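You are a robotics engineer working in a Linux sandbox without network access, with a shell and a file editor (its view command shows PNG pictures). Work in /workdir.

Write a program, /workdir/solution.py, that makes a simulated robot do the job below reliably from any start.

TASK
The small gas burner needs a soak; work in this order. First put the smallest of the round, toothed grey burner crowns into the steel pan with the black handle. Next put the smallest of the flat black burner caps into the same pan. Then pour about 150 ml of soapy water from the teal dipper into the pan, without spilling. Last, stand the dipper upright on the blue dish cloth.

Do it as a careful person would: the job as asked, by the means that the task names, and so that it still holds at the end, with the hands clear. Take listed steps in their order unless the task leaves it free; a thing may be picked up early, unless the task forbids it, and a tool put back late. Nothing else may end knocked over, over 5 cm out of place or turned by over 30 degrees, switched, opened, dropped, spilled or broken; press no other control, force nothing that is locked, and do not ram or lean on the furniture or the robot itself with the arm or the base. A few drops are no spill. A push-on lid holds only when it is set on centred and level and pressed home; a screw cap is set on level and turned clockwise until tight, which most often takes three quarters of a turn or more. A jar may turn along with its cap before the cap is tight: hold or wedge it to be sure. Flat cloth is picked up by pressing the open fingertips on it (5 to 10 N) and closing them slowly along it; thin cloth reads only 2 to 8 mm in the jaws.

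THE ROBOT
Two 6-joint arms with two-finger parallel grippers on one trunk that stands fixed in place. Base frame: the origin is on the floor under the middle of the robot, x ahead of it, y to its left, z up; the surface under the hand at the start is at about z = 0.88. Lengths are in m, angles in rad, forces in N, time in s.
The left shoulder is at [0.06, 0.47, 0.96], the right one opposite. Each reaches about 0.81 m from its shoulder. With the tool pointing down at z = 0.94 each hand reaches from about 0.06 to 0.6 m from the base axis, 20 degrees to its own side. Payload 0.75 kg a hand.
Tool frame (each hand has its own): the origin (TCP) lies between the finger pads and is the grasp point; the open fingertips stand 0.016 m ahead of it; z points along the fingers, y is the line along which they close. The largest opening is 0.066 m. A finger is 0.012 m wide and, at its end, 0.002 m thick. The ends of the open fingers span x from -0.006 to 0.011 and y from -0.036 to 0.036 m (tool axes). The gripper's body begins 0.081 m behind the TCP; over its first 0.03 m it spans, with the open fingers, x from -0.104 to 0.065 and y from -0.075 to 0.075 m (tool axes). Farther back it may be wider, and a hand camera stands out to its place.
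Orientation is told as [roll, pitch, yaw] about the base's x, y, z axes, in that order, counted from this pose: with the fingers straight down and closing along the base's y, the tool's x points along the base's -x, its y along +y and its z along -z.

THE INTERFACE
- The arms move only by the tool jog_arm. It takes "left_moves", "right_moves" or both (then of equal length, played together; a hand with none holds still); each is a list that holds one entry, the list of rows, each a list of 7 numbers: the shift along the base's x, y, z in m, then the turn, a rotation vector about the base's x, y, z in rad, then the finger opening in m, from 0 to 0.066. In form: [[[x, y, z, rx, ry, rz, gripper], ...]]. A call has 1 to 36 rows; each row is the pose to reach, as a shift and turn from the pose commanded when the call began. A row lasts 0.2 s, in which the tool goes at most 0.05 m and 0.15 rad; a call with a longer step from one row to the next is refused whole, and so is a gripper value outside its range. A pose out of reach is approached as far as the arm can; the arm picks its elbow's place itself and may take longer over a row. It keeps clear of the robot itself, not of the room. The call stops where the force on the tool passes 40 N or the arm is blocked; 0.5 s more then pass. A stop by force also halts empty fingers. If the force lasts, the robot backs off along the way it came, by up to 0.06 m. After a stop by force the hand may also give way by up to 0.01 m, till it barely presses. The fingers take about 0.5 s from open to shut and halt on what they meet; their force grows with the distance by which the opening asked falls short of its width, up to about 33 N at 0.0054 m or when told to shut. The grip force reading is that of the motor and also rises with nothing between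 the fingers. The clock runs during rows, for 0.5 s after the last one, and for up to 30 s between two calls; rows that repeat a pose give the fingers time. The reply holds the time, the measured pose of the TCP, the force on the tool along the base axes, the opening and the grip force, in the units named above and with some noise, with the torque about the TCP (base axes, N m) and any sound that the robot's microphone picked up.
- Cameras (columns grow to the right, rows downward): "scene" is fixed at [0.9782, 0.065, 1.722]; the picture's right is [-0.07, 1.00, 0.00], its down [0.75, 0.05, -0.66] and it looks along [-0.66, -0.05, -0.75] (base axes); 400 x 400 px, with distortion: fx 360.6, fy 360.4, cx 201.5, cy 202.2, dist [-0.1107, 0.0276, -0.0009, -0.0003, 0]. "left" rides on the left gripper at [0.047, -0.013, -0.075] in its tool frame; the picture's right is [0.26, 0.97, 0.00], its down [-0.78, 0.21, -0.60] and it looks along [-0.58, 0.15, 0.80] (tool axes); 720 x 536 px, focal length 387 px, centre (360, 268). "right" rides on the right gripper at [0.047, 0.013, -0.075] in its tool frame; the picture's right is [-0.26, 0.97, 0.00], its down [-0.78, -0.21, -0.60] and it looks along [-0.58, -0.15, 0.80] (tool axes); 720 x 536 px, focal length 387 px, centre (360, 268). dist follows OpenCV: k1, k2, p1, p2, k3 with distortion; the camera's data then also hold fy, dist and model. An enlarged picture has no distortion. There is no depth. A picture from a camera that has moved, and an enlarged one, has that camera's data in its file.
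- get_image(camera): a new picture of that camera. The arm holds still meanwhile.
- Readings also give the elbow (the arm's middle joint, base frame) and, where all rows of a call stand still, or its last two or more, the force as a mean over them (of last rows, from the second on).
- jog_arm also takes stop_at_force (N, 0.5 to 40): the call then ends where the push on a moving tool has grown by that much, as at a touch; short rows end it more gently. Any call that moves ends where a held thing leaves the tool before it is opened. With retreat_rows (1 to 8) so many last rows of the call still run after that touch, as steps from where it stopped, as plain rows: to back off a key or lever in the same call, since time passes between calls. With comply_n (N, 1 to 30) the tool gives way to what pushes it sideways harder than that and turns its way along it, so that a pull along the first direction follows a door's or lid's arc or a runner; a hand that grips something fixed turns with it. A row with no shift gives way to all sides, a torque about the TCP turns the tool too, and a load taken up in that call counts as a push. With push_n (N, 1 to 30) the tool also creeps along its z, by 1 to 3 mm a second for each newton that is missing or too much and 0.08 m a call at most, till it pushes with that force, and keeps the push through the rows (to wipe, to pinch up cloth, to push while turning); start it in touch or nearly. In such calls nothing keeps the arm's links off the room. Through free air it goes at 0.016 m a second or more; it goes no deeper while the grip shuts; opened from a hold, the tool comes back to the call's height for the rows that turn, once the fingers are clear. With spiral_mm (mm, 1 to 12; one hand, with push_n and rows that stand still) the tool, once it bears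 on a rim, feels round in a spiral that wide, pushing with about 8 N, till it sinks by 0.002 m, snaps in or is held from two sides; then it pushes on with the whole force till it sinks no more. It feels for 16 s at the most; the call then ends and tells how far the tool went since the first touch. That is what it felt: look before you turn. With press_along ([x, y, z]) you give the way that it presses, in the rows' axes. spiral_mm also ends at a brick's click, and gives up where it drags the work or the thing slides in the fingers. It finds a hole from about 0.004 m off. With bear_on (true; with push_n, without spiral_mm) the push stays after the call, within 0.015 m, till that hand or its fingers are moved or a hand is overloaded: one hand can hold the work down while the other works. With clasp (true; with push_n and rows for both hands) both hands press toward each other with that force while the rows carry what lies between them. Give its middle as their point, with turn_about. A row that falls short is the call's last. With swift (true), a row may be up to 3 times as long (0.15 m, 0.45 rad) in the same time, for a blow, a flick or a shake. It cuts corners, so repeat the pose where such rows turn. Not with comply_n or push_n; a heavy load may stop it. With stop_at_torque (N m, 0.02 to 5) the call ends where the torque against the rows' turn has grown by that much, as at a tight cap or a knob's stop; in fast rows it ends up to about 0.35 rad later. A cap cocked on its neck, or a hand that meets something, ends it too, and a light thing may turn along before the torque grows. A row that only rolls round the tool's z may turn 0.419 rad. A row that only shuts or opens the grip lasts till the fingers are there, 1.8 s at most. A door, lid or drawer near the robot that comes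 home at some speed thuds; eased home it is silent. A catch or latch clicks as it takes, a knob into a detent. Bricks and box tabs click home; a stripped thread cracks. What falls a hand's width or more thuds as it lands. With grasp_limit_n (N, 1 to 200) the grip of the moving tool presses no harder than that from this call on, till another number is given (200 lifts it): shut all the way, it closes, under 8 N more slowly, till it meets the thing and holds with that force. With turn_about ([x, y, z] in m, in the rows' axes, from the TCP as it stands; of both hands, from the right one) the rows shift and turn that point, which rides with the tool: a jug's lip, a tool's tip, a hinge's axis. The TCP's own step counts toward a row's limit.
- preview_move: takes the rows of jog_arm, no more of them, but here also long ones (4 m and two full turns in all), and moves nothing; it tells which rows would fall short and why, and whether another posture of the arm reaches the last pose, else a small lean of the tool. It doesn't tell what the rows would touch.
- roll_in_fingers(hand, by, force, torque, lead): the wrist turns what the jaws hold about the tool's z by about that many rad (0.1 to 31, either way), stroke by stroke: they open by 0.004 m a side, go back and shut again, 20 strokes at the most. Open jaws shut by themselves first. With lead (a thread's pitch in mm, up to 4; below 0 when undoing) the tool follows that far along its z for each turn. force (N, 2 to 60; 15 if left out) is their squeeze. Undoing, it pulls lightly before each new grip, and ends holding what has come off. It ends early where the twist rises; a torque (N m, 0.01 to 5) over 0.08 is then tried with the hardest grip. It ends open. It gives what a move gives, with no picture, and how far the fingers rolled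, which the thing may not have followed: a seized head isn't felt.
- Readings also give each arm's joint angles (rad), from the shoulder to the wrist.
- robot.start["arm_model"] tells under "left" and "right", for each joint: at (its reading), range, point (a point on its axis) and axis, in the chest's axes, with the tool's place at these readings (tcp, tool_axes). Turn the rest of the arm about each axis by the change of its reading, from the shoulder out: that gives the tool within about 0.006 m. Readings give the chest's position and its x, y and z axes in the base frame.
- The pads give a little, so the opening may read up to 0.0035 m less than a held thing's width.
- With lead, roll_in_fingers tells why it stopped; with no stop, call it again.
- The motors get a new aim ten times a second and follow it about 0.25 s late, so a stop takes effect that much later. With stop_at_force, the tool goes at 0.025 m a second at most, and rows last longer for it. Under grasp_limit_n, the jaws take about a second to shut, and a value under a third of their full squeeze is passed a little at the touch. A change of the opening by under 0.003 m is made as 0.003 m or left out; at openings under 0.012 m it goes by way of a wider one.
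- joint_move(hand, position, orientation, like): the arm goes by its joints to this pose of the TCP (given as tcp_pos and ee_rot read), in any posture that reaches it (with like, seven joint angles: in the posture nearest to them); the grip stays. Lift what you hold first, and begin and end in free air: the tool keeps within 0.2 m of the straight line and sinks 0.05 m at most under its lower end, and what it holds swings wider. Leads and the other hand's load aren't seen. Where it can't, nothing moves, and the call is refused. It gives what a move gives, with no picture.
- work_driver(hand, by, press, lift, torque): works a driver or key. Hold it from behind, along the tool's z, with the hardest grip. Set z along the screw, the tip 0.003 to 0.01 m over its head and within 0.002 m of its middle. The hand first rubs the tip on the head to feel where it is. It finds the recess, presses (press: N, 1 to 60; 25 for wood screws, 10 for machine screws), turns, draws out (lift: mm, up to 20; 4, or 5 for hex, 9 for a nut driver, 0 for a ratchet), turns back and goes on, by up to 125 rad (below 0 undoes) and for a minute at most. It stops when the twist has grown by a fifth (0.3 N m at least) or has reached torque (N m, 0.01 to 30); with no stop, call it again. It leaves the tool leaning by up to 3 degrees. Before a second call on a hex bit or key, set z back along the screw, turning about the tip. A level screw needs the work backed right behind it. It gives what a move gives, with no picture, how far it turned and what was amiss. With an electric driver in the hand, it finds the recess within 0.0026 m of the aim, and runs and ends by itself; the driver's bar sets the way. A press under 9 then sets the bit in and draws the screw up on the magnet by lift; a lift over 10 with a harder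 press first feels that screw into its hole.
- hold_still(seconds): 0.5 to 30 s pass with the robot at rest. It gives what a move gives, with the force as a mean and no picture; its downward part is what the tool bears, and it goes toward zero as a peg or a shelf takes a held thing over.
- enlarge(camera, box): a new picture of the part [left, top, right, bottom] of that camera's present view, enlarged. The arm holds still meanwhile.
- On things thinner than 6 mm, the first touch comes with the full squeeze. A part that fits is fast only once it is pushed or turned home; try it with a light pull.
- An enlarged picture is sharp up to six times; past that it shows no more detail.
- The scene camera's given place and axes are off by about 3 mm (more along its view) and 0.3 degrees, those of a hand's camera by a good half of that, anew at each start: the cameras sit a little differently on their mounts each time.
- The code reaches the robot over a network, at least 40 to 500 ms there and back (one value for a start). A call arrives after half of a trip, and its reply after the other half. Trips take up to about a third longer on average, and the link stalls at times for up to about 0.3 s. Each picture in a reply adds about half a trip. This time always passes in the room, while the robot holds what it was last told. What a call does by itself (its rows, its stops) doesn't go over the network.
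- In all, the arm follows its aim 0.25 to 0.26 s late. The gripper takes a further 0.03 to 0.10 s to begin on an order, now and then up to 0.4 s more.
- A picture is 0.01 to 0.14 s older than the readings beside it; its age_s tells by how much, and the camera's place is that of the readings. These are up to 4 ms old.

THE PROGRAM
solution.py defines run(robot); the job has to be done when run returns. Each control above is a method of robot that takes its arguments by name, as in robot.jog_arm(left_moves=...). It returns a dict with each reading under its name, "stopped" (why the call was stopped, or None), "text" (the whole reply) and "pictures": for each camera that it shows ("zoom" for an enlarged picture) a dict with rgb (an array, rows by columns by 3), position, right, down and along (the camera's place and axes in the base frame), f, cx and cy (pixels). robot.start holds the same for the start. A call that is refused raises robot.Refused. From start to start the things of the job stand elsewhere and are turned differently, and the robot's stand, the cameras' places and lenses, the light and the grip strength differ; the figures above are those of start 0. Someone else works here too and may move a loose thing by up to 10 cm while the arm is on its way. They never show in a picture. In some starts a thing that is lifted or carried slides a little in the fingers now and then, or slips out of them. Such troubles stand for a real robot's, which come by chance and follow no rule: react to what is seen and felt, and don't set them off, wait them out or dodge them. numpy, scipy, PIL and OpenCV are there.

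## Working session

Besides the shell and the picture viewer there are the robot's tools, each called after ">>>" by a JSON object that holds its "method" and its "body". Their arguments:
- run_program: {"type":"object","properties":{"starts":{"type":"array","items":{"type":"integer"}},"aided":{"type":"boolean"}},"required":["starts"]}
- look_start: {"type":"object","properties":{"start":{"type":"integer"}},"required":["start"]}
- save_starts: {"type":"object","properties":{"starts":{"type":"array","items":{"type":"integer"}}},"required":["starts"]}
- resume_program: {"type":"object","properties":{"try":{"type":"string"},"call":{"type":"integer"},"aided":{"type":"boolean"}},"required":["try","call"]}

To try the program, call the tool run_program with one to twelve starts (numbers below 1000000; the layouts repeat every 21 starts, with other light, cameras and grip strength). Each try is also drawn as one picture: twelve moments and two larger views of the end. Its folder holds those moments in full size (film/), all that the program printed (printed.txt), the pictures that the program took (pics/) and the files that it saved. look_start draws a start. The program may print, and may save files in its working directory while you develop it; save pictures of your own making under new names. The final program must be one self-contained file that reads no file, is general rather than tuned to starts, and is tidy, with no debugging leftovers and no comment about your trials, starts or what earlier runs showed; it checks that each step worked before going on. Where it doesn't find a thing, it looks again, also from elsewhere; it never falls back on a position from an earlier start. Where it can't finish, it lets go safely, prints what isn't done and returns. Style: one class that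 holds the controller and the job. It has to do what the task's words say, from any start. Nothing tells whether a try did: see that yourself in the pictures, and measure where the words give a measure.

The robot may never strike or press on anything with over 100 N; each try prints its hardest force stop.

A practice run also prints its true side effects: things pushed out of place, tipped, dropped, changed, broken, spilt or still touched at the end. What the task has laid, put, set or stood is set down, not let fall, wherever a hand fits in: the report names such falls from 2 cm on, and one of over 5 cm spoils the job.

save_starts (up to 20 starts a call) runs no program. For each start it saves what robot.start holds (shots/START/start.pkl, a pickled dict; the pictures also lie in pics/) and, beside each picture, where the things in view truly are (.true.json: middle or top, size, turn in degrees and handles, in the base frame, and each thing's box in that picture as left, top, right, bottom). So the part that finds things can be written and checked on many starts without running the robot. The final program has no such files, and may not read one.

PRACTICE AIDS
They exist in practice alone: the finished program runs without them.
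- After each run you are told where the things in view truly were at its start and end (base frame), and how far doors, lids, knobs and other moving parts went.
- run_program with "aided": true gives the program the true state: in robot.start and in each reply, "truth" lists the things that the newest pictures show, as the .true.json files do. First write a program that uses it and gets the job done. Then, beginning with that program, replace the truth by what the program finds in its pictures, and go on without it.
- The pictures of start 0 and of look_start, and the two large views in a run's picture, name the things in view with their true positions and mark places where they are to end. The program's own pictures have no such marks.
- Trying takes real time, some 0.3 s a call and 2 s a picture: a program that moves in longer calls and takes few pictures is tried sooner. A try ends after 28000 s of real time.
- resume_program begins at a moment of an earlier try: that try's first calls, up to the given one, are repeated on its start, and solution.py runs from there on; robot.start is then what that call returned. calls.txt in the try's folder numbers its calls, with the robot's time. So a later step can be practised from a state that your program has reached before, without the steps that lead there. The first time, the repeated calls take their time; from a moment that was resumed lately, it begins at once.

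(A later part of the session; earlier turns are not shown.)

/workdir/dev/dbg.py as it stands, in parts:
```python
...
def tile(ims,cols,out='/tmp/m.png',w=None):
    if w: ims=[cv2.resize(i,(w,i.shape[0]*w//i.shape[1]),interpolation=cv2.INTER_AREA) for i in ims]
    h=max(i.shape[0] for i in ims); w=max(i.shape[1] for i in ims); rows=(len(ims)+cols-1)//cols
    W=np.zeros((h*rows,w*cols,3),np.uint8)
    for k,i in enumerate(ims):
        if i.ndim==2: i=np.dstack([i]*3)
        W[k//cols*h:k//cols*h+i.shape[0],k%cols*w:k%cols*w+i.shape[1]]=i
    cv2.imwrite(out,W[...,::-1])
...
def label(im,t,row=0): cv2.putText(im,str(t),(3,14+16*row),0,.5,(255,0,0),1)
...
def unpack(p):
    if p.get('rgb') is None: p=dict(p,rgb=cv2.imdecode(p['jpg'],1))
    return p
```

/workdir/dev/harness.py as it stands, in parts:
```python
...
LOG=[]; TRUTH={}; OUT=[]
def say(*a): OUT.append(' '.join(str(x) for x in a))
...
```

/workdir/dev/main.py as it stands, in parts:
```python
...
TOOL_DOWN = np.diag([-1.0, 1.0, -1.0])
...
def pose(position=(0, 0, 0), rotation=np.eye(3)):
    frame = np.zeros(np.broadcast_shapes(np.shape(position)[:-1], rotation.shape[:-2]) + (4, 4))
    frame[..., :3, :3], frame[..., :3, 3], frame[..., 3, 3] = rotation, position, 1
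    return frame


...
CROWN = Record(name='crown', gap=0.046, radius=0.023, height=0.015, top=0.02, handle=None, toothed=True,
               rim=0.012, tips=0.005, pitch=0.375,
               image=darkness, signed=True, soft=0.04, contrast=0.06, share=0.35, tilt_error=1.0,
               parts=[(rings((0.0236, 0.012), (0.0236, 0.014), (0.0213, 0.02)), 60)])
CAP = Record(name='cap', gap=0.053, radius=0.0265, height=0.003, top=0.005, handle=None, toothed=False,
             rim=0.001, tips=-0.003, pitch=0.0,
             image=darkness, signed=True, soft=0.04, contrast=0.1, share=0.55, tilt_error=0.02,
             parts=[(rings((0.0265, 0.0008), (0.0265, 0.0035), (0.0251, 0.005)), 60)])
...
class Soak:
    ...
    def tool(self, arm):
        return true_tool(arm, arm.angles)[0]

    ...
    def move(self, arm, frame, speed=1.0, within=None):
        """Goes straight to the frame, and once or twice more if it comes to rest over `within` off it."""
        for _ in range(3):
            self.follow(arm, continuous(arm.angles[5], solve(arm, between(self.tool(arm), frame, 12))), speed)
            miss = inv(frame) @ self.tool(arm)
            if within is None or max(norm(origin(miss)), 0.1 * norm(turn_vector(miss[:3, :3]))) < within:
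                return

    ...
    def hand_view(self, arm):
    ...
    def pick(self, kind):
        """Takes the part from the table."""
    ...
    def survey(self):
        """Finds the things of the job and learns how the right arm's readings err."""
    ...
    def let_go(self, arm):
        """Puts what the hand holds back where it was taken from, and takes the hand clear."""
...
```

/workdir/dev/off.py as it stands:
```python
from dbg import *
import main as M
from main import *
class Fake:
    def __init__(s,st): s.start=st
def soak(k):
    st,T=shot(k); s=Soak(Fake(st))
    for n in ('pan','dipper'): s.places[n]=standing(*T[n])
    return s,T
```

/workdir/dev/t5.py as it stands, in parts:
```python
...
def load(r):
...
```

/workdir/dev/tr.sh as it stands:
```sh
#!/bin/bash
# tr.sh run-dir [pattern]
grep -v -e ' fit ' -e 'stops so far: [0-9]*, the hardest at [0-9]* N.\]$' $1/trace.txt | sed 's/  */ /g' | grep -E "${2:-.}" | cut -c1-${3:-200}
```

>>> {"method": "run_program", "body": {"starts": [40,49,50,51,52,53,54,55], "aided": true}}

```text
start 40: the program ran to its end; ended at 369 s after 177 calls; force stops 0; side effects: none; picture: runs/020_start40/film.png
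truly, at the start (base frame, m): small burner crown middle [0.375, -0.166, 0.89], turned -5.0 degrees; milk pan middle [0.515, -0.014, 0.929], turned 0.0 degrees; small burner cap middle [0.491, -0.159, 0.882], turned 55.0 degrees; water dipper middle [0.341, 0.243, 0.925], turned -105.0 degrees; dish cloth middle [0.628, 0.163, 0.881], its own corners [[0.521, 0.259, 0.881], [0.529, 0.063, 0.881], [0.728, 0.07, 0.881], [0.72, 0.267, 0.881]], 100% lying open
truly, at the end (base frame, m): small burner crown middle [0.474, -0.021, 0.897], turned -165.0 degrees; milk pan middle [0.515, -0.013, 0.929], turned -2.0 degrees; small burner cap middle [0.448, 0.005, 0.895], turned 31.0 degrees; water dipper middle [0.578, 0.203, 0.926], turned 149.0 degrees; dish cloth middle [0.628, 0.163, 0.881], its own corners [[0.522, 0.259, 0.881], [0.529, 0.063, 0.881], [0.728, 0.069, 0.881], [0.72, 0.267, 0.881]], 100% lying open; wok burner ring middle [0.615, -0.478, 0.883], turned -90.0 degrees
truly, parts that move: top drawer slides from 0 (shut) to 475 (open) mm: 0 at the start, 0 to 0 on the way, 0 at the end
Done; about 145 ml were poured.

start 49: the program ran to its end; ended at 333 s after 168 calls; force stops 0; side effects: none; picture: runs/020_start49/film.png
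truly, at the start (base frame, m): small burner crown middle [0.27, -0.095, 0.89], turned -129.0 degrees; milk pan middle [0.515, -0.013, 0.929], turned 0.0 degrees; small burner cap middle [0.417, -0.239, 0.882], turned -70.0 degrees; water dipper middle [0.361, 0.408, 0.925], turned 92.0 degrees; dish cloth middle [0.628, 0.163, 0.881], its own corners [[0.521, 0.26, 0.881], [0.529, 0.063, 0.881], [0.728, 0.07, 0.881], [0.72, 0.267, 0.881]], 100% lying open; wok burner ring middle [0.615, -0.478, 0.883], turned -90.0 degrees
truly, at the end (base frame, m): small burner crown middle [0.474, -0.015, 0.895], turned -66.0 degrees; milk pan middle [0.516, -0.013, 0.929], turned -1.0 degrees; water dipper middle [0.579, 0.205, 0.926], turned 150.0 degrees; dish cloth middle [0.629, 0.162, 0.881], its own corners [[0.525, 0.261, 0.881], [0.529, 0.064, 0.881], [0.728, 0.068, 0.881], [0.723, 0.265, 0.881]], 100% lying open; wok burner ring middle [0.615, -0.478, 0.883], turned -90.0 degrees
truly, parts that move: top drawer slides from 0 (shut) to 475 (open) mm: 0 at the start, 0 to 0 on the way, 0 at the end
Trying again: the crown is not where it was.
Done; about 167 ml were poured.

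start 50: the program ran to its end; ended at 346 s after 165 calls; force stops 0; side effects: none; picture: runs/020_start50/film.png
truly, at the start (base frame, m): small burner crown middle [0.444, -0.205, 0.89], turned -164.0 degrees; milk pan middle [0.515, -0.063, 0.929], turned 0.0 degrees; small burner cap middle [0.489, -0.292, 0.882], turned 93.0 degrees; water dipper middle [0.383, 0.244, 0.925], turned 110.0 degrees; dish cloth middle [0.628, 0.113, 0.881], its own corners [[0.521, 0.21, 0.881], [0.529, 0.013, 0.881], [0.728, 0.02, 0.881], [0.72, 0.217, 0.881]], 100% lying open; washing up bowl middle [0.685, 0.505, 0.955], turned 0.0 degrees
truly, at the end (base frame, m): small burner crown middle [0.465, -0.084, 0.895], turned 18.0 degrees; milk pan middle [0.515, -0.063, 0.929], turned 0.0 degrees; water dipper middle [0.574, 0.146, 0.926], turned 155.0 degrees; dish cloth middle [0.628, 0.113, 0.881], its own corners [[0.521, 0.209, 0.881], [0.531, 0.012, 0.881], [0.728, 0.02, 0.881], [0.72, 0.217, 0.881]], 100% lying open; wok burner ring middle [0.615, -0.528, 0.883], turned -90.0 degrees
truly, parts that move: top drawer slides from 0 (shut) to 475 (open) mm: 0 at the start, 0 to 0 on the way, 0 at the end
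Done; about 149 ml were poured.

start 51: the program ran to its end; ended at 437 s after 217 calls; force stops 0; side effects: none; picture: runs/020_start51/film.png
truly, at the start (base frame, m): small burner crown middle [0.306, -0.136, 0.89], turned 51.0 degrees; milk pan middle [0.515, -0.064, 0.929], turned 0.0 degrees; small burner cap middle [0.442, -0.204, 0.882], turned 135.0 degrees; water dipper middle [0.352, 0.172, 0.925], turned 173.0 degrees; dish cloth middle [0.628, 0.113, 0.881], its own corners [[0.521, 0.209, 0.881], [0.529, 0.013, 0.881], [0.728, 0.02, 0.881], [0.72, 0.217, 0.881]], 100% lying open; washing up bowl middle [0.685, 0.505, 0.955], turned 0.0 degrees; top drawer middle [0.467, 0.375, 0.756], slid to 0.0 (shut 0.0, open 0.475)
truly, at the end (base frame, m): small burner crown middle [0.425, -0.029, 0.895], turned -157.0 degrees; milk pan middle [0.516, -0.062, 0.929], turned 0.0 degrees; small burner cap middle [0.467, -0.073, 0.887], turned 3.0 degrees; water dipper middle [0.352, 0.171, 0.925], turned 173.0 degrees; dish cloth middle [0.628, 0.113, 0.881], its own corners [[0.521, 0.209, 0.881], [0.529, 0.013, 0.881], [0.728, 0.02, 0.881], [0.72, 0.217, 0.881]], 100% lying open; top drawer middle [0.467, 0.375, 0.756], slid to 0.0 (shut 0.0, open 0.475)
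truly, parts that move: top drawer slides from 0 (shut) to 475 (open) mm: 0 at the start, 0 to 0 on the way, 0 at the end; cleaning cupboard door turns from 0 (shut) to 108 (open) degrees: 0 at the start, 0 to 0 on the way, 0 at the end; second drawer slides from 0 (shut) to 475 (open) mm: 0 at the start, 0 to 0 on the way, 0 at the end
Trying again: the pan is not where it was.
Trying again: the pan is not where it was.
Trying again: the pan is not where it was.
Trying again: the pan is not where it was.
Trying again: the pan is not where it was.
Gave up, as the pan is not where it was; 10 ml were poured. Not done: pour the water, stand the dipper on the cloth.

start 52: the program ran to its end; ended at 361 s after 171 calls; force stops 0; side effects: none; picture: runs/020_start52/film.png
truly, at the start (base frame, m): small burner crown middle [0.321, -0.123, 0.89], turned -122.0 degrees; milk pan middle [0.515, -0.064, 0.929], turned 0.0 degrees; small burner cap middle [0.334, -0.273, 0.882], turned -5.0 degrees; water dipper middle [0.333, 0.126, 0.925], turned 180.0 degrees; dish cloth middle [0.628, 0.113, 0.881], its own corners [[0.521, 0.209, 0.881], [0.529, 0.013, 0.881], [0.728, 0.02, 0.881], [0.72, 0.217, 0.881]], 100% lying open
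truly, at the end (base frame, m): small burner crown middle [0.426, -0.037, 0.895], turned 2.0 degrees; milk pan middle [0.515, -0.065, 0.929], turned 0.0 degrees; water dipper middle [0.576, 0.151, 0.926], turned 149.0 degrees; dish cloth middle [0.629, 0.112, 0.881], its own corners [[0.523, 0.209, 0.881], [0.531, 0.012, 0.881], [0.729, 0.019, 0.881], [0.72, 0.216, 0.881]], 100% lying open; wok burner ring middle [0.615, -0.528, 0.883], turned -90.0 degrees
truly, parts that move: top drawer slides from 0 (shut) to 475 (open) mm: 0 at the start, 0 to 0 on the way, 0 at the end
Done; about 152 ml were poured.

start 53: the program ran to its end; ended at 336 s after 166 calls; force stops 0; side effects: none; picture: runs/020_start53/film.png
truly, at the start (base frame, m): small burner crown middle [0.36, -0.315, 0.89], turned -149.0 degrees; milk pan middle [0.515, -0.063, 0.929], turned 0.0 degrees; small burner cap middle [0.48, -0.354, 0.882], turned 19.0 degrees; water dipper middle [0.34, 0.224, 0.925], turned -123.0 degrees; dish cloth middle [0.628, 0.113, 0.881], its own corners [[0.521, 0.21, 0.881], [0.529, 0.013, 0.881], [0.728, 0.02, 0.881], [0.72, 0.217, 0.881]], 100% lying open
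truly, at the end (base frame, m): small burner crown middle [0.456, -0.089, 0.895], turned -56.0 degrees; milk pan middle [0.513, -0.064, 0.929], turned 0.0 degrees; water dipper middle [0.575, 0.15, 0.926], turned 149.0 degrees; dish cloth middle [0.627, 0.113, 0.881], its own corners [[0.521, 0.21, 0.881], [0.529, 0.013, 0.881], [0.728, 0.02, 0.881], [0.719, 0.217, 0.881]], 100% lying open; wok burner ring middle [0.615, -0.528, 0.883], turned -90.0 degrees
truly, parts that move: top drawer slides from 0 (shut) to 475 (open) mm: 0 at the start, 0 to 0 on the way, 0 at the end
Done; about 145 ml were poured.

start 54: the program ran to its end; ended at 385 s after 182 calls; force stops 0; side effects: none; picture: runs/020_start54/film.png
truly, at the start (base frame, m): small burner crown middle [0.303, -0.32, 0.89], turned -33.0 degrees; milk pan middle [0.354, -0.121, 0.929], turned -151.0 degrees; small burner cap middle [0.492, -0.328, 0.882], turned 0.0 degrees; water dipper middle [0.383, 0.194, 0.925], turned 110.0 degrees; dish cloth middle [0.628, 0.063, 0.881], its own corners [[0.521, 0.159, 0.881], [0.529, -0.037, 0.881], [0.728, -0.03, 0.881], [0.72, 0.167, 0.881]], 100% lying open; washing up bowl middle [0.685, 0.455, 0.955], turned 0.0 degrees
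truly, at the end (base frame, m): small burner crown middle [0.405, -0.058, 0.895], turned -122.0 degrees; milk pan middle [0.355, -0.12, 0.929], turned -151.0 degrees; water dipper middle [0.577, 0.102, 0.926], turned 151.0 degrees; dish cloth middle [0.628, 0.063, 0.881], its own corners [[0.523, 0.159, 0.881], [0.529, -0.037, 0.881], [0.728, -0.031, 0.881], [0.72, 0.166, 0.881]], 100% lying open
Done; about 147 ml were poured.

start 55: the program ran to its end; ended at 346 s after 165 calls; force stops 0; side effects: cap small was dropped, not set down; small burner cap was let fall 6 cm into its place; picture: runs/020_start55/film.png
truly, at the start (base frame, m): small burner crown middle [0.356, -0.269, 0.89], turned -80.0 degrees; milk pan middle [0.515, -0.063, 0.929], turned 0.0 degrees; small burner cap middle [0.464, -0.287, 0.882], turned -53.0 degrees; water dipper middle [0.351, 0.2, 0.925], turned 22.0 degrees; dish cloth middle [0.628, 0.113, 0.881], its own corners [[0.521, 0.21, 0.881], [0.529, 0.013, 0.881], [0.728, 0.02, 0.881], [0.72, 0.217, 0.881]], 100% lying open; washing up bowl middle [0.685, 0.505, 0.955], turned 0.0 degrees
truly, at the end (base frame, m): small burner crown middle [0.427, -0.036, 0.895], turned -151.0 degrees; milk pan middle [0.515, -0.063, 0.929], turned 0.0 degrees; water dipper middle [0.578, 0.151, 0.926], turned 154.0 degrees; dish cloth middle [0.628, 0.113, 0.881], its own corners [[0.522, 0.21, 0.881], [0.529, 0.013, 0.881], [0.728, 0.02, 0.881], [0.72, 0.217, 0.881]], 100% lying open; wok burner ring middle [0.615, -0.528, 0.883], turned -90.0 degrees
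truly, parts that move: top drawer slides from 0 (shut) to 475 (open) mm: 0 at the start, 0 to 0 on the way, 0 at the end
Trying again: the cap slipped out of the hand.
Done; about 151 ml were poured.
```

```bash
cd /workdir; dev/tr.sh runs/020_start55 '' 200 | grep -n -E -B14 -A8 '>> .*left the tool' | head -60; echo; grep -E 'fit pan|look_for\(pan|!!|plan_pour|gauge' runs/020_start51/trace.txt | sed 's/  */ /g' | cut -c1-130 | sed -n '/plan_pour/,$p' | head -32
```

```text
68- [61-61 t118 c0.1] sight(right, cap) -> True err [-3.7 6.9 -0.3] yaw 0.0 dq [-0.5 0.1 -0.2 3.3 -1.7 -0.5] T [-9.7 0. -0.5] m [ 0.8 0.9 -0.2]
69- [62-62 t120 c0.0] move(right, <[ 0.462 -0.2791 0.9087] y-150 l0.0>, 0.3, 0.0012) -> None miss [-0.2 -0.8 0.7] [ 0. -0.1 -0. ] F [1.6, 0.7, 7.1] m 0.73
70- [63-63 t122 c0.0] move(right, <[ 0.462 -0.2791 0.8927] y-150 l0.0>, 0.3) -> None miss [ 0.9 -0.2 2.2] [ 0. -0.1 -0.5] F [5.0, 1.4, 12.3] m 0.71
71- [64-64 t124 c0.0] grip(right, 0) -> None gap 0.0525 F [-5.6, -4.0, 7.0] z 0.8949
72- [65-65 t127 c0.0] move(right, <[ 0.4637 -0.281 0.9849] y-150 l0.3>, 0.6) -> None miss [-0.5 3.6 -5.2] [0.3 0.8 0. ] F [0.5, 0.6, -8.1] m 0.64
73- [53-65 t127 c0.5] pick(cap) -> None 
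74- [66-66 t127 c0.1] look_for(pan, [ 0.4332 -0.0539 0.8809], 0.02) -> True err [-4.2 5.7 -0. ] yaw 0.4
75- [66-66 t127 c0.1] find(pan) -> None 
76- [67-66 t127 c0.2] plan_setting(cap) -> . 
77- [67-68 t138 c0.0] travel(right, <[ 0.4249 -0.093 1.0286] y-42 l17.2>) -> None miss [-0.8 -0.3 -4.6] [-1.6 0.6 0.4] F [14.0, 18.0, 2.9] m 0.24
78- [69-69 t139 c0.0] move(right, <[ 0.4249 -0.093 1.0286] y-42 l17.2>, 0.5, 0.003) -> None miss [-0.9 0.4 2.2] [0.4 0. 0. ] F [15.5, 22.3, 6.6] m 0.26
79- [70-70 t139 c0.2] sight(right, pan) -> True err [-4.9 7.6 -0.6] yaw 0.5 dq [-0.5 0.1 -0.3 3.3 -1.6 -0.5] T [-9.5 -0.3 -0.8] m [0.9 1.2 0.2]
80- [71-72 t143 c0.0] move(right, <[ 0.4322 -0.0822 0.998 ] y-42 l17.2>, 0.5, 0.003) -> None miss [ 0.9 0. -1.2] [ 0. 0.1 -0.1] F [-15.7, -19.9, -9.4] m 0.27
81- [73-73 t143 c0.2] sight(right, pan) -> True err [-4.8 7.4 -0.5] yaw 1.5 dq [-0.5 -0. -0.2 3.3 -1.6 -0.5] T [-9.1 -0. -0.9] m [1.1 1.2 0.3]
82: >> 74 stopped in row 8 (right hand): the held thing left the tool; the commanded pose is now the measured one ['stopped in row 8 (right hand): the held thing left the tool; the commanded pose is now 
83- [74-74 t146] move(right, <[ 0.4489 -0.064 0.9361] y-42 l17.2>, 0.4, 0.002) !! the cap slipped out of the hand
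84- [66-74 t146] set_in_pan(cap) !! the cap slipped out of the hand
85-[53-74 t146] put_in_pan(cap) !! the cap slipped out of the hand
86-[75-75 t150 c0.0] move(right, <[ 0.414 -0.0571 1.0511] y-56 l19.6>, 0.5) -> None miss [ 0.1 -1.1 9.2] [-0.1 -0.5 0.3] F [1.1, -2.0, -7.6] m 0.13
87- [76-76 t152 c0.0] grip(right, 0.066) -> None gap 0.066 F [6.7, 7.9, -1.0] z 1.0614
88- [77-77 t158 c0.0] travel(right, <[ 0.3822 -0.1116 1.0698] y-132 l8.6>) -> None miss [-4.5 -0.7 -0.5] [-1.4 0.5 -1.4] F [15.9, 18.3, 8.1] m 0.47
89- [78-78 t158 c0.2] sight(right, pan) -> True err [-7.3 6.6 1. ] yaw -1.0 dq [-0.5 0. -0.2 3.3 -1.6 -0.6] T [-9. 0. -0.8] m [1.1 1.1 0.3]
90- [76-79 t158 c0.4] lies_in_pan(cap) -> True err [-4.9 8.1 -0.7] yaw -0.0 true rel [ 13. -26. 5.] tilt 0 pan [ 0.44 -0.06 0.88]

 [114-113 t241 c0.0] plan_pour() -> 0.5236 
 . fit pan pic 119 <[ 0.4507 -0.0545 0.88 ] y3 l0.0> share 0.83
 . fit pan pic 119 <[ 0.4507 -0.0545 0.88 ] y3 l0.0> share 0.83
 [119-119 t253 c0.1] look_for(pan, [ 0.4503 -0.0543 0.88 ], 0.02) -> True err [8.7 3.5 0. ] yaw 2.6
 [120-121 t256 c0.1] gauge() -> 568 poured 0 held_back -284
 . fit pan pic 125 <[ 0.4507 -0.0543 0.88 ] y-0 l0.0> share 0.40
 . fit pan pic 125 <[ 0.4507 -0.0543 0.88 ] y-0 l0.0> share 0.40
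 [125-125 t262 c0.1] look_for(pan, [ 0.4507 -0.0545 0.88 ], 0.02) -> False err [8.7 3.5 0. ] yaw 2.6
 [122-125 t262] tip(0.5236, 0.3053, 0.5229) !! the pan is not where it was
[89-125 t262] pour() !! the pan is not where it was
 . fit pan pic 126 <[ 0.4507 -0.0544 0.88 ] y-0 l0.0> share 0.40
 . fit pan pic 126 <[ 0.4507 -0.0544 0.88 ] y-0 l0.0> share 0.40
 [126-126 t262 c0.1] look_for(pan, [ 0.4507 -0.0545 0.88 ], 0.02) -> False err [8.7 3.5 0. ] yaw 2.6
 . fit pan pic 130 <[ 0.4503 -0.0543 0.88 ] y-3 l0.0> share 0.81
 . fit pan pic 130 <[0.4168 0.0034 0.88 ] y-19 l0.0> share 0.11
 . fit pan pic 130 <[ 0.4503 -0.0543 0.88 ] y-3 l0.0> share 0.81
 [130-130 t272 c0.1] look_for(pan, [ 0.4507 -0.0545 0.951 ], 0.068) -> True err [8.3 3.7 0. ] yaw -2.7
 [131-130 t272 c0.0] plan_pour() -> 0.5236 
 . fit pan pic 135 <[ 0.4507 -0.0545 0.88 ] y2 l0.0> share 0.84
 . fit pan pic 135 <[ 0.4507 -0.0545 0.88 ] y2 l0.0> share 0.84
 [135-135 t283 c0.1] look_for(pan, [ 0.4503 -0.0543 0.88 ], 0.02) -> True err [8.7 3.5 0. ] yaw 2.3
 [136-137 t286 c0.1] gauge() -> 560.9 poured 7 held_back -291
 . fit pan pic 141 <[ 0.4507 -0.0544 0.88 ] y0 l0.0> share 0.33
 . fit pan pic 141 <[ 0.4508 -0.0544 0.88 ] y-0 l0.0> share 0.33
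 [141-141 t291 c0.1] look_for(pan, [ 0.4507 -0.0545 0.88 ], 0.02) -> False err [8.7 3.5 0. ] yaw 2.3
 [138-141 t291] tip(0.5236, 0.3121, 0.5229) !! the pan is not where it was
[126-141 t291] pour() !! the pan is not where it was
 . fit pan pic 142 <[ 0.4507 -0.0544 0.88 ] y0 l0.0> share 0.33
 . fit pan pic 142 <[ 0.4507 -0.0544 0.88 ] y-0 l0.0> share 0.33
 [142-142 t291 c0.1] look_for(pan, [ 0.4507 -0.0545 0.88 ], 0.02) -> False err [8.7 3.5 0. ] yaw 2.3
 . fit pan pic 146 <[ 0.4503 -0.0543 0.88 ] y-3 l0.0> share 0.81
 . fit pan pic 146 <[0.4178 0.0009 0.88 ] y-17 l0.0> share 0.14
```

```bash
cd /workdir/dev; cat > caphold.py <<'E'
from off import *
import re,sys
ims=[]
for r in sys.argv[1:]:
    L=pickle.load(open(f'/workdir/runs/{r}/log.pkl','rb'))
    gap=0; t0=None
    for n,(name,k,o) in enumerate(L):
        g=o.get('right_finger_gap',gap)
        if g is not None and abs(g-0.0526)<0.0008 and o.get('right_grip_force',0)>10 and t0 is None: t0=o['time_s']; force=o['right_grip_force']
        gap=g
        if name=='get_image' and k['camera']=='right' and t0 and abs(gap-0.0526)<0.001:
            im=unpack(o['pictures']['right'])['rgb'][40:340,190:530].copy(); im=(255*(im/255.)**0.5).astype(np.uint8); label(im,f'{r[4:]}:{n} {force}N'); ims.append(im)
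tile(ims,5,w=340)
E
python3 caphold.py 020_start55 020_start54 020_start53 020_start52 020_start51 020_start50 020_start49 020_start40 017_start42 017_start46; python3 - <<'E'
import pickle,numpy as np
L=pickle.load(open('../runs/020_start55/log.pkl','rb'))
for n in range(63,77):
    o=L[n][2]; T={t['name']:t for t in o.get('truth',[])}; c=T.get('small burner cap',{})
    print(n,L[n][0],o.get('time_s'),o.get('right_tcp_pos'),o.get('right_finger_gap'),o.get('right_grip_force'),c.get('centre'),c.get('tilt'),T.get('milk pan',{}).get('centre'),[l for l in o['text'].split('\n') if 'sound' in l or 'heard' in l or 'thud' in l])
E
```

```text
63 jog_arm 121.6 [0.4693, -0.2881, 0.8959] 0.0658 0.1 [0.464, -0.287, 0.882] 0 [0.515, -0.063, 0.929] []
64 jog_arm 123.5 [0.4701, -0.2899, 0.896] 0.0525 32.6 [0.465, -0.289, 0.882] 0 [0.515, -0.063, 0.929] []
65 jog_arm 126.7 [0.4702, -0.2871, 0.9808] 0.0525 33.0 [0.465, -0.286, 0.968] 1 [0.515, -0.063, 0.929] []
66 enlarge None None None None [0.465, -0.286, 0.968] 1 [0.515, -0.063, 0.929] []
67 jog_arm 132.4 [0.4727, -0.2053, 1.0633] 0.0525 32.8 [0.47, -0.208, 1.048] 7 [0.515, -0.063, 0.929] []
68 jog_arm 137.5 [0.4333, -0.1016, 1.0281] 0.0525 33.5 [0.434, -0.105, 1.012] 17 [0.515, -0.063, 0.929] []
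69 jog_arm 139.0 [0.4335, -0.1012, 1.0346] 0.0525 32.6 [0.435, -0.104, 1.019] 17 [0.515, -0.063, 0.929] []
70 get_image None None None None [0.435, -0.104, 1.019] 17 [0.515, -0.063, 0.929] []
71 jog_arm 141.6 [0.443, -0.091, 0.9979] 0.0525 32.8 [0.444, -0.095, 0.982] 17 [0.515, -0.063, 0.929] []
72 jog_arm 143.1 [0.4432, -0.0906, 1.0011] 0.0525 33.3 [0.444, -0.094, 0.985] 17 [0.515, -0.063, 0.929] []
73 get_image None None None None [0.444, -0.094, 0.985] 17 [0.515, -0.063, 0.929] []
74 jog_arm 146.3 [0.4553, -0.0756, 0.9595] 0.0 18.2 [0.453, -0.086, 0.887] 0 [0.515, -0.063, 0.929] []
75 jog_arm 150.1 [0.4236, -0.0665, 1.063] 0.0 18.1 [0.453, -0.086, 0.887] 0 [0.515, -0.063, 0.929] []
76 jog_arm 152.2 [0.4237, -0.0665, 1.064] 0.066 0.0 [0.453, -0.086, 0.887] 0 [0.515, -0.063, 0.929] []
```

View /tmp/m.png

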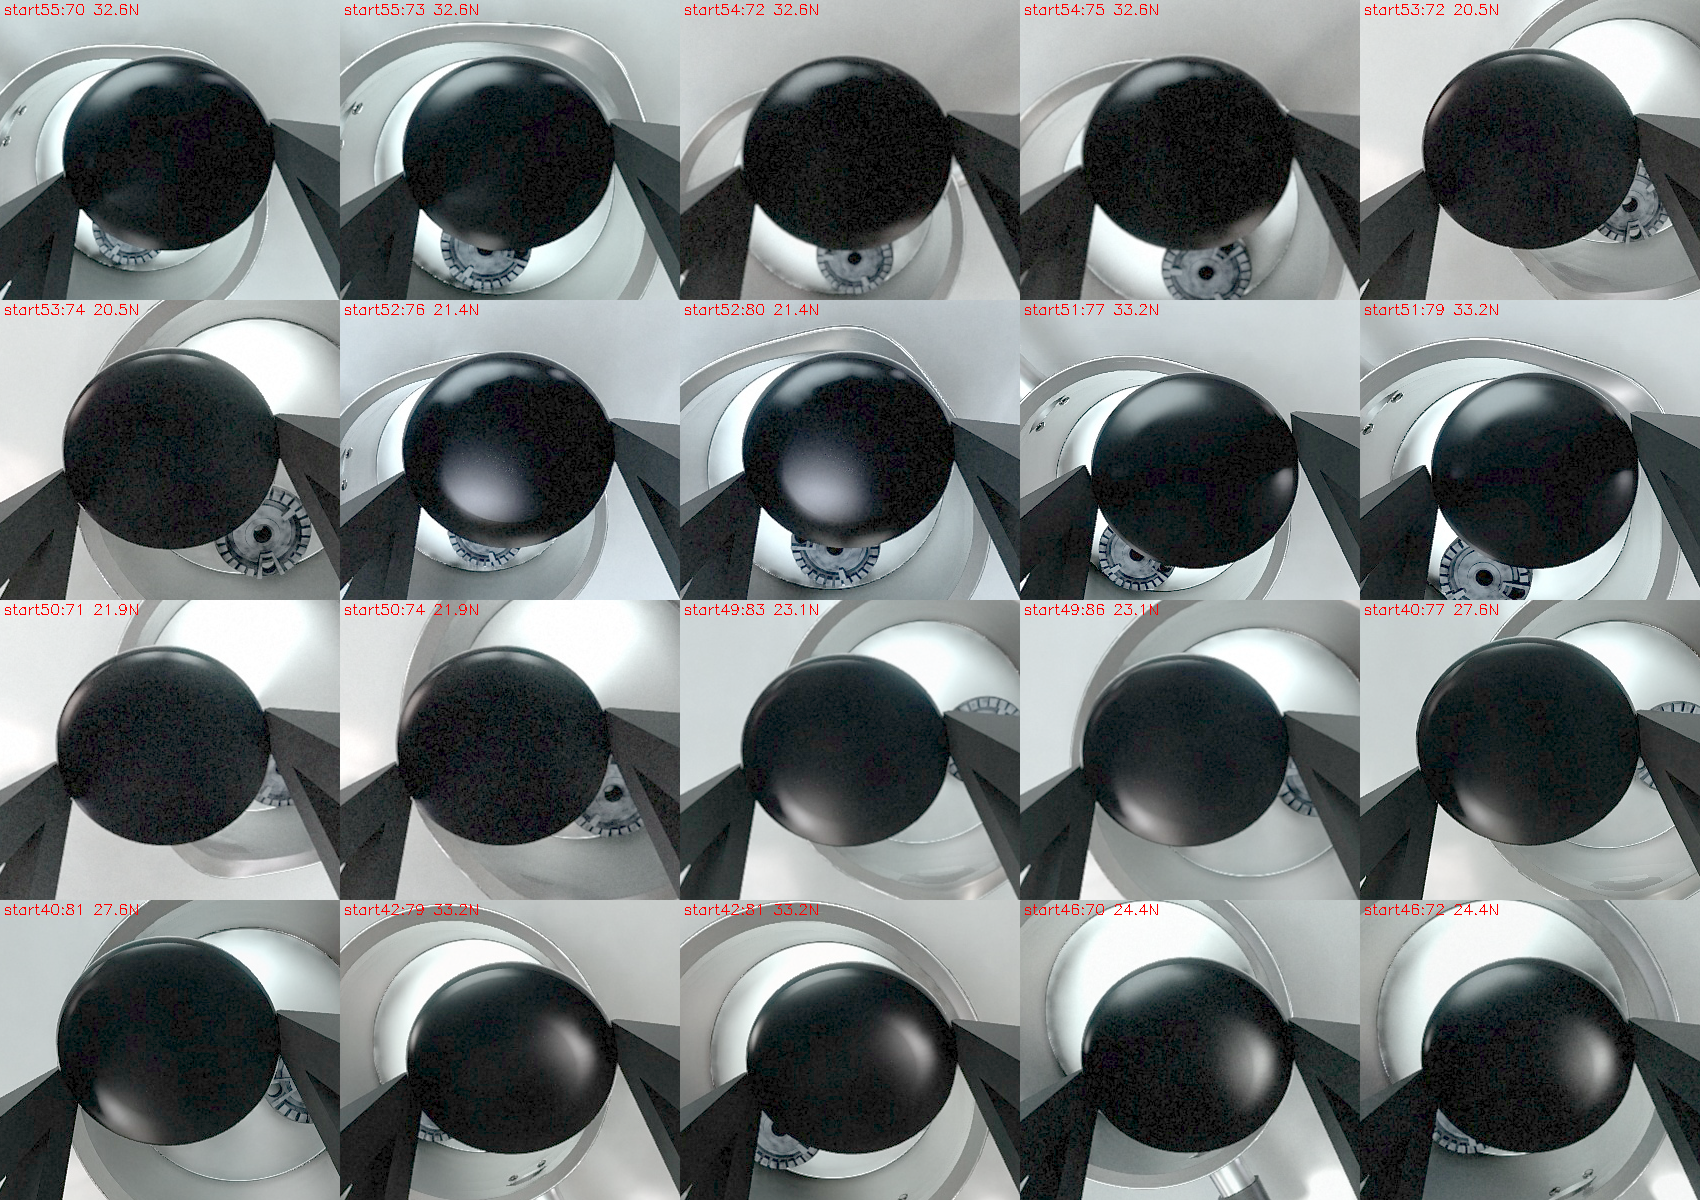

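```bash
cd /workdir/dev; cat > slide.py <<'E'
from off import *
import sys,glob
for d in sorted(sum([glob.glob(f'/workdir/runs/{p}*') for p in sys.argv[1:]],[])):
    L=pickle.load(open(d+'/log.pkl','rb'))
    for part,arm,lo,hi in (('small burner crown','right',.04,.048),('small burner cap','right',.0521,.0532),('water dipper','left',.012,.025)):
        rows=[];t0=None
        for n,(name,k,o) in enumerate(L):
            T={t['name']:t for t in o.get('truth',[])}
            if name=='jog_arm' and part in T and lo<o[arm+'_finger_gap']<hi and o[arm+'_grip_force']>10:
                R=Rotation.from_euler('xyz',o[arm+'_ee_rot']).as_matrix()@TOOL_DOWN
                c=np.array(T[part]['handles'][0] if arm=='left' else T[part]['centre'])
                rows.append((c-o[arm+'_tcp_pos'])@R*1000)
        if rows: print(d[-11:],part[-5:],' '.join(f'{r[2]:.0f}' for r in rows), '| x',' '.join(f'{r[0]:.0f}' for r in rows[::(3 if arm=="left" else 1)]))
E
python3 slide.py 017 020 015
```

```text
015_start44 crown 6 7 6 6 6 6 6 6 6 5 | x -4 -3 -4 -3 -4 -4 -3 -4 -3 -3
015_start44 r cap 12 12 10 10 10 10 10 10 10 10 10 10 10 10 10 10 10 11 10 11 10 13 11 10 10 10 10 9 10 11 11 10 10 12 10 9 10 10 10 10 10 10 10 10 10 10 10 11 10 10 11 10 10 11 10 10 10 10 10 10 10 10 12 12 | x 5 6 3 3 2 2 2 2 3 3 3 2 3 2 2 2 2 1 2 3 3 3 3 2 3 2 2 2 2 1 1 3 3 4 2 3 3 2 2 2 2 2 3 2 3 3 2 2 2 2 2 4 3 3 3 2 2 2 2 2 2 3 5 5
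015_start45 crown 13 13 13 13 13 13 14 13 | x -0 0 -1 0 2 2 2 1
015_start45 r cap 14 14 15 15 15 15 15 15 15 | x 5 4 6 7 7 7 6 7 7
015_start45 ipper -41 -42 -41 -40 -40 -43 -43 -46 -45 -46 -47 -46 -43 -43 -42 -42 -42 -42 -42 | x 17 17 25 23 25 23 23
015_start46 crown 13 13 14 14 13 14 13 14 14 14 13 13 13 14 13 13 | x -1 -0 0 0 0 -0 -1 -0 -0 -1 -0 -0 -0 -0 -0 -0
015_start46 r cap 13 13 14 14 14 14 13 13 13 14 13 13 13 13 | x 3 2 3 3 3 3 3 3 4 4 3 4 4 4
015_start46 ipper -42 -42 -42 -43 -46 -46 -48 -48 -49 -50 -49 -46 -45 -44 -45 -45 -45 | x 21 22 21 20 23 22
015_start47 crown 11 11 12 11 12 11 12 11 11 | x -1 0 -0 -0 -0 -1 -0 -1 -1
015_start47 r cap 14 14 15 16 15 16 16 16 16 | x 2 1 2 2 2 2 1 2 1
015_start47 ipper -37 -38 -38 -40 -40 -40 -34 -34 -32 -30 -33 -39 -39 -33 -32 -30 -32 -39 -40 -32 -32 -30 -32 -39 -39 -42 -44 -43 -43 -43 -43 | x 25 17 23 25 18 26 18 26 18 22 23
017_start37 crown 9 10 13 17 21 22 22 22 22 22 | x 2 3 -2 1 1 1 1 0 1 -0
017_start37 r cap 16 15 16 15 16 16 17 16 | x 1 0 1 5 5 4 4 4
017_start37 ipper -45 -44 -45 -44 -44 -44 -46 -47 -47 -49 -47 -44 -44 -42 -42 -42 -42 | x 20 24 22 20 25 23
017_start40 crown 22 22 25 25 25 25 25 25 26 25 | x -5 -4 0 -0 0 -0 0 -0 -1 -0
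017_start40 r cap 17 17 16 24 24 14 13 13 14 13 13 13 13 13 13 23 25 | x 4 5 -1 5 4 8 7 7 8 7 7 7 7 7 7 4 5
017_start42 crown 17 17 17 18 18 18 18 18 18 19 18 18 18 | x -5 -4 1 8 7 7 7 7 7 6 6 6 6
017_start42 r cap 15 15 14 10 10 10 10 10 10 11 10 11 | x 3 3 -7 -2 -1 -2 -1 -2 -2 -2 -2 -2
017_start42 ipper -42 -41 -41 -39 -36 -35 -35 -38 -39 -40 -41 -39 -36 -35 -37 -38 -38 -38 -39 | x 20 22 24 19 23 20 21
017_start44 crown 9 9 9 10 10 10 10 9 9 10 9 9 | x -5 -4 -3 -3 -3 -3 -3 -3 -3 -3 -4 -3
017_start44 r cap 12 12 12 10 10 10 10 10 11 11 | x 5 5 9 10 11 11 11 11 11 11
017_start44 ipper -45 -44 -44 -44 -43 -44 -43 -43 -44 -45 -45 -45 -45 -43 -44 -44 -44 -44 -45 -44 | x 22 21 22 21 21 21 21
017_start46 crown 15 16 15 16 15 16 16 15 15 | x -1 -1 -0 -1 -0 -0 -0 -0 -0
017_start46 r cap 14 14 13 14 14 14 14 14 | x 2 2 2 2 2 2 2 2
017_start46 ipper -42 -42 -41 -42 -44 -44 -48 -47 -48 -48 -47 -45 -45 -44 -44 -43 -43 -43 | x 21 23 21 20 24 22
017_start48 crown 9 9 10 10 10 11 10 11 11 10 10 | x -7 -6 3 4 3 4 4 3 3 3 4
017_start48 r cap 14 14 13 10 9 9 10 10 9 10 10 10 10 | x 1 2 -4 5 5 5 5 4 5 5 5 5 5
017_start48 ipper -40 -43 -46 -45 -45 -46 -46 -47 -47 -46 -45 -45 -44 -44 -44 -44 | x 25 23 21 22 23 25
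020_start40 crown 22 22 19 13 9 9 10 10 9 9 9 | x -4 -4 -6 -6 0 1 0 -0 -0 -1 -1
020_start40 r cap 16 16 22 21 21 22 22 22 22 22 | x 8 7 8 8 8 8 7 7 7 7
020_start40 ipper -39 -40 -40 -39 -40 -42 -41 -41 -44 -44 -44 -45 -44 -41 -41 -44 -45 -45 -45 -45 -42 -41 -41 -41 -43 -42 -42 | x 20 21 25 23 23 23 22 26 24
020_start49 crown 12 12 15 14 15 16 15 15 15 | x 6 5 0 0 1 0 1 2 1
020_start49 r cap 14 14 14 13 13 13 13 13 13 13 12 | x 4 4 -0 -3 -3 -3 -3 -3 -3 -3 -3
020_start49 ipper -42 -43 -42 -40 -40 -39 -38 -38 -37 -37 -38 -39 -40 -41 -41 -40 -41 -41 -40 | x 25 22 24 26 22 25 26
020_start50 crown 18 18 14 9 9 8 8 8 | x 1 0 -3 -3 -4 -4 -5 -6
020_start50 r cap 14 14 14 15 15 14 15 15 | x 1 1 6 7 7 8 7 8
020_start50 ipper -43 -43 -43 -44 -45 -44 -47 -45 -47 -46 -46 -45 -45 -46 -46 -47 -46 -44 -44 -43 -42 -42 -43 -43 | x 21 22 20 19 21 19 20 20
020_start51 crown 14 14 15 15 16 16 16 15 16 | x -3 -3 -4 -1 1 1 1 1 0
020_start51 r cap 15 14 14 14 13 13 13 13 13 | x -2 -2 -2 -5 -5 -5 -5 -5 -4
020_start51 ipper -42 -43 -42 -42 -43 -42 -42 -43 -42 -43 -42 -42 -42 -43 -42 -42 -42 -43 -42 -42 -43 -42 -43 -43 -43 -42 -42 -42 -42 -43 -43 -43 -42 -42 -43 -43 -43 -42 -43 -43 -42 -42 -42 -42 -43 -43 -43 -43 | x 23 22 22 20 21 20 20 21 21 20 21 21 21 21 21 23
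020_start52 crown 13 12 11 11 11 10 11 11 11 10 11 | x 2 -3 -4 -3 -5 -4 -4 -4 -4 -3 -3
020_start52 r cap 13 13 13 13 14 14 13 14 16 16 16 | x 4 4 5 5 5 5 5 5 4 4 4
020_start52 ipper -45 -45 -45 -45 -46 -47 -48 -48 -48 -48 -47 -47 -46 -48 -48 -48 -48 -47 -47 -46 -43 -43 -43 -44 | x 22 22 18 17 19 18 19 21
020_start53 crown 13 14 18 18 18 17 17 17 18 18 | x 2 2 2 2 3 2 2 2 3 3
020_start53 r cap 14 14 11 11 11 11 11 | x 5 4 1 1 2 1 2
020_start53 ipper -45 -45 -45 -44 -42 -39 -40 -40 -36 -37 -35 -35 -36 -40 -39 -36 -35 -35 -35 -39 -39 -39 -38 -38 -38 -39 | x 20 16 20 24 24 25 25 21 22
020_start54 crown 12 13 14 14 13 14 14 14 13 14 | x 1 -0 -3 -3 -3 -4 -3 -3 -2 -3
020_start54 r cap 14 14 14 13 14 13 14 14 14 14 | x 2 2 2 4 4 4 4 4 4 4
020_start54 ipper -40 -41 -41 -42 -42 -41 -42 -40 -39 -39 -38 -38 -39 -42 -42 -38 -38 -38 -38 -38 -42 -41 -38 -38 -37 -38 -41 -41 -41 -42 -41 -41 -41 | x 22 22 21 24 24 25 26 21 25 22 22
020_start55 crown 14 13 9 9 9 8 9 9 9 | x 1 2 2 1 2 1 1 1 0
020_start55 r cap 14 13 15 16 16 16 16 | x 3 3 1 -3 -3 -2 -3
020_start55 ipper -43 -43 -43 -46 -46 -46 -47 -46 -46 -46 -47 -48 -47 -45 -45 -47 -47 -48 -47 -43 -43 -43 -42 -42 -43 -42 -42 | x 20 19 22 20 20 19 19 24 24
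```

```bash
cd /workdir/dev; cat > exp4.py <<'E'


def experiment(s):
    s.survey(); arm=s.right
    for kind in (CROWN,CAP):
        try:
            s.pick(kind); top=s.tool(arm); say('HELD',kind.name,s.robot.t)
            for i in range(14):
                s.hand_view(arm); say('PIC',kind.name,len(LOG)-1,s.robot.t,arm.gap)
                s.move(arm,pose(np.array([-0.04,-0.04,0.03])*(1-i%2))@top,0.6)
            s.let_go(arm); s.places.pop(kind.name,None); print(kind.name,'kept')
        except RuntimeError as e: print(kind.name,e,s.robot.t)
E
cd ..; cat dev/main.py dev/harness.py dev/exp4.py > solution.py
```

```text
(no output)
```

>>> {"method": "run_program", "body": {"starts": [40,55,50,52], "aided": true}}

```text
start 40: the program ran to its end; ended at 205 s after 119 calls; force stops 0; side effects: none; picture: runs/021_start40/film.png
truly, at the start (base frame, m): small burner crown middle [0.375, -0.166, 0.89], turned -5.0 degrees; milk pan middle [0.515, -0.014, 0.929], turned 0.0 degrees; small burner cap middle [0.491, -0.159, 0.882], turned 55.0 degrees; water dipper middle [0.341, 0.243, 0.925], turned -105.0 degrees; dish cloth middle [0.628, 0.163, 0.881], its own corners [[0.521, 0.259, 0.881], [0.529, 0.063, 0.881], [0.728, 0.07, 0.881], [0.72, 0.267, 0.881]], 100% lying open
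truly, at the end (base frame, m): small burner crown middle [0.375, -0.164, 0.89], turned -5.0 degrees; milk pan middle [0.515, -0.014, 0.929], turned 0.0 degrees; small burner cap middle [0.489, -0.157, 0.882], turned 54.0 degrees; water dipper middle [0.341, 0.243, 0.925], turned -105.0 degrees; dish cloth middle [0.628, 0.163, 0.881], its own corners [[0.521, 0.259, 0.881], [0.529, 0.063, 0.881], [0.728, 0.07, 0.881], [0.72, 0.267, 0.881]], 100% lying open; top drawer middle [0.467, 0.425, 0.756], slid to 0.0 (shut 0.0, open 0.475); wok burner ring middle [0.615, -0.478, 0.883], turned -90.0 degrees
truly, parts that move: top drawer slides from 0 (shut) to 475 (open) mm: 0 at the start, 0 to 0 on the way, 0 at the end
crown kept
cap kept

start 55: the program ran to its end; ended at 117 s after 71 calls; force stops 0; side effects: cap small was dropped, not set down; small burner cap was let fall 7 cm into its place; picture: runs/021_start55/film.png
truly, at the start (base frame, m): small burner crown middle [0.356, -0.269, 0.89], turned -80.0 degrees; milk pan middle [0.515, -0.063, 0.929], turned 0.0 degrees; small burner cap middle [0.464, -0.287, 0.882], turned -53.0 degrees; water dipper middle [0.351, 0.2, 0.925], turned 22.0 degrees; dish cloth middle [0.628, 0.113, 0.881], its own corners [[0.521, 0.21, 0.881], [0.529, 0.013, 0.881], [0.728, 0.02, 0.881], [0.72, 0.217, 0.881]], 100% lying open; washing up bowl middle [0.685, 0.505, 0.955], turned 0.0 degrees
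truly, at the end (base frame, m): small burner crown middle [0.402, -0.213, 0.89], turned -77.0 degrees; milk pan middle [0.515, -0.063, 0.929], turned 0.0 degrees; small burner cap middle [0.452, -0.298, 0.882], turned -51.0 degrees; water dipper middle [0.351, 0.2, 0.925], turned 22.0 degrees; dish cloth middle [0.628, 0.113, 0.881], its own corners [[0.521, 0.21, 0.881], [0.529, 0.013, 0.881], [0.728, 0.02, 0.881], [0.72, 0.217, 0.881]], 100% lying open; soap bar middle [0.659, -0.357, 0.893], turned -36.0 degrees; wok burner crown middle [0.672, -0.253, 0.891], turned -90.0 degrees; wok burner ring middle [0.615, -0.528, 0.883], turned -90.0 degrees; scouring sponge middle [0.774, -0.224, 0.89]; steel wool scourer middle [0.786, -0.318, 0.896]; large burner cap middle [0.738, -0.513, 0.882], turned -90.0 degrees; large burner crown middle [0.795, -0.406, 0.889], turned -153.0 degrees
crown the crown is not where it was 54.4
cap the cap slipped out of the hand 117.3

start 50: the program ran to its end; ended at 215 s after 119 calls; force stops 0; side effects: none; picture: runs/021_start50/film.png
truly, at the start (base frame, m): small burner crown middle [0.444, -0.205, 0.89], turned -164.0 degrees; milk pan middle [0.515, -0.063, 0.929], turned 0.0 degrees; small burner cap middle [0.489, -0.292, 0.882], turned 93.0 degrees; water dipper middle [0.383, 0.244, 0.925], turned 110.0 degrees; dish cloth middle [0.628, 0.113, 0.881], its own corners [[0.521, 0.21, 0.881], [0.529, 0.013, 0.881], [0.728, 0.02, 0.881], [0.72, 0.217, 0.881]], 100% lying open; washing up bowl middle [0.685, 0.505, 0.955], turned 0.0 degrees
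truly, at the end (base frame, m): small burner crown middle [0.443, -0.206, 0.89], turned -165.0 degrees; milk pan middle [0.515, -0.063, 0.929], turned 0.0 degrees; small burner cap middle [0.489, -0.295, 0.882], turned 93.0 degrees; water dipper middle [0.383, 0.244, 0.925], turned 110.0 degrees; dish cloth middle [0.628, 0.113, 0.881], its own corners [[0.521, 0.21, 0.881], [0.529, 0.013, 0.881], [0.728, 0.02, 0.881], [0.72, 0.217, 0.881]], 100% lying open; wok burner ring middle [0.615, -0.528, 0.883], turned -90.0 degrees
crown kept
cap kept

start 52: the program ran to its end; ended at 163 s after 87 calls; force stops 0; side effects: cap small was dropped, not set down; small burner cap was let fall 6 cm into its place; picture: runs/021_start52/film.png
truly, at the start (base frame, m): small burner crown middle [0.321, -0.123, 0.89], turned -122.0 degrees; milk pan middle [0.515, -0.064, 0.929], turned 0.0 degrees; small burner cap middle [0.334, -0.273, 0.882], turned -5.0 degrees; water dipper middle [0.333, 0.126, 0.925], turned 180.0 degrees; dish cloth middle [0.628, 0.113, 0.881], its own corners [[0.521, 0.209, 0.881], [0.529, 0.013, 0.881], [0.728, 0.02, 0.881], [0.72, 0.217, 0.881]], 100% lying open
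truly, at the end (base frame, m): small burner crown middle [0.316, -0.124, 0.89], turned -122.0 degrees; milk pan middle [0.515, -0.064, 0.929], turned 0.0 degrees; small burner cap middle [0.334, -0.273, 0.882], turned -6.0 degrees; water dipper middle [0.333, 0.126, 0.925], turned 180.0 degrees; dish cloth middle [0.628, 0.113, 0.881], its own corners [[0.521, 0.209, 0.881], [0.529, 0.013, 0.881], [0.728, 0.02, 0.881], [0.72, 0.217, 0.881]], 100% lying open; soap bar middle [0.659, -0.357, 0.893], turned -36.0 degrees; wok burner crown middle [0.672, -0.253, 0.891], turned -90.0 degrees; wok burner ring middle [0.615, -0.528, 0.883], turned -90.0 degrees; scouring sponge middle [0.774, -0.224, 0.89]; top drawer middle [0.467, 0.375, 0.756], slid to 0.0 (shut 0.0, open 0.475)
truly, parts that move: top drawer slides from 0 (shut) to 475 (open) mm: 0 at the start, 0 to 0 on the way, 0 at the end
crown kept
cap the cap slipped out of the hand 162.4
```

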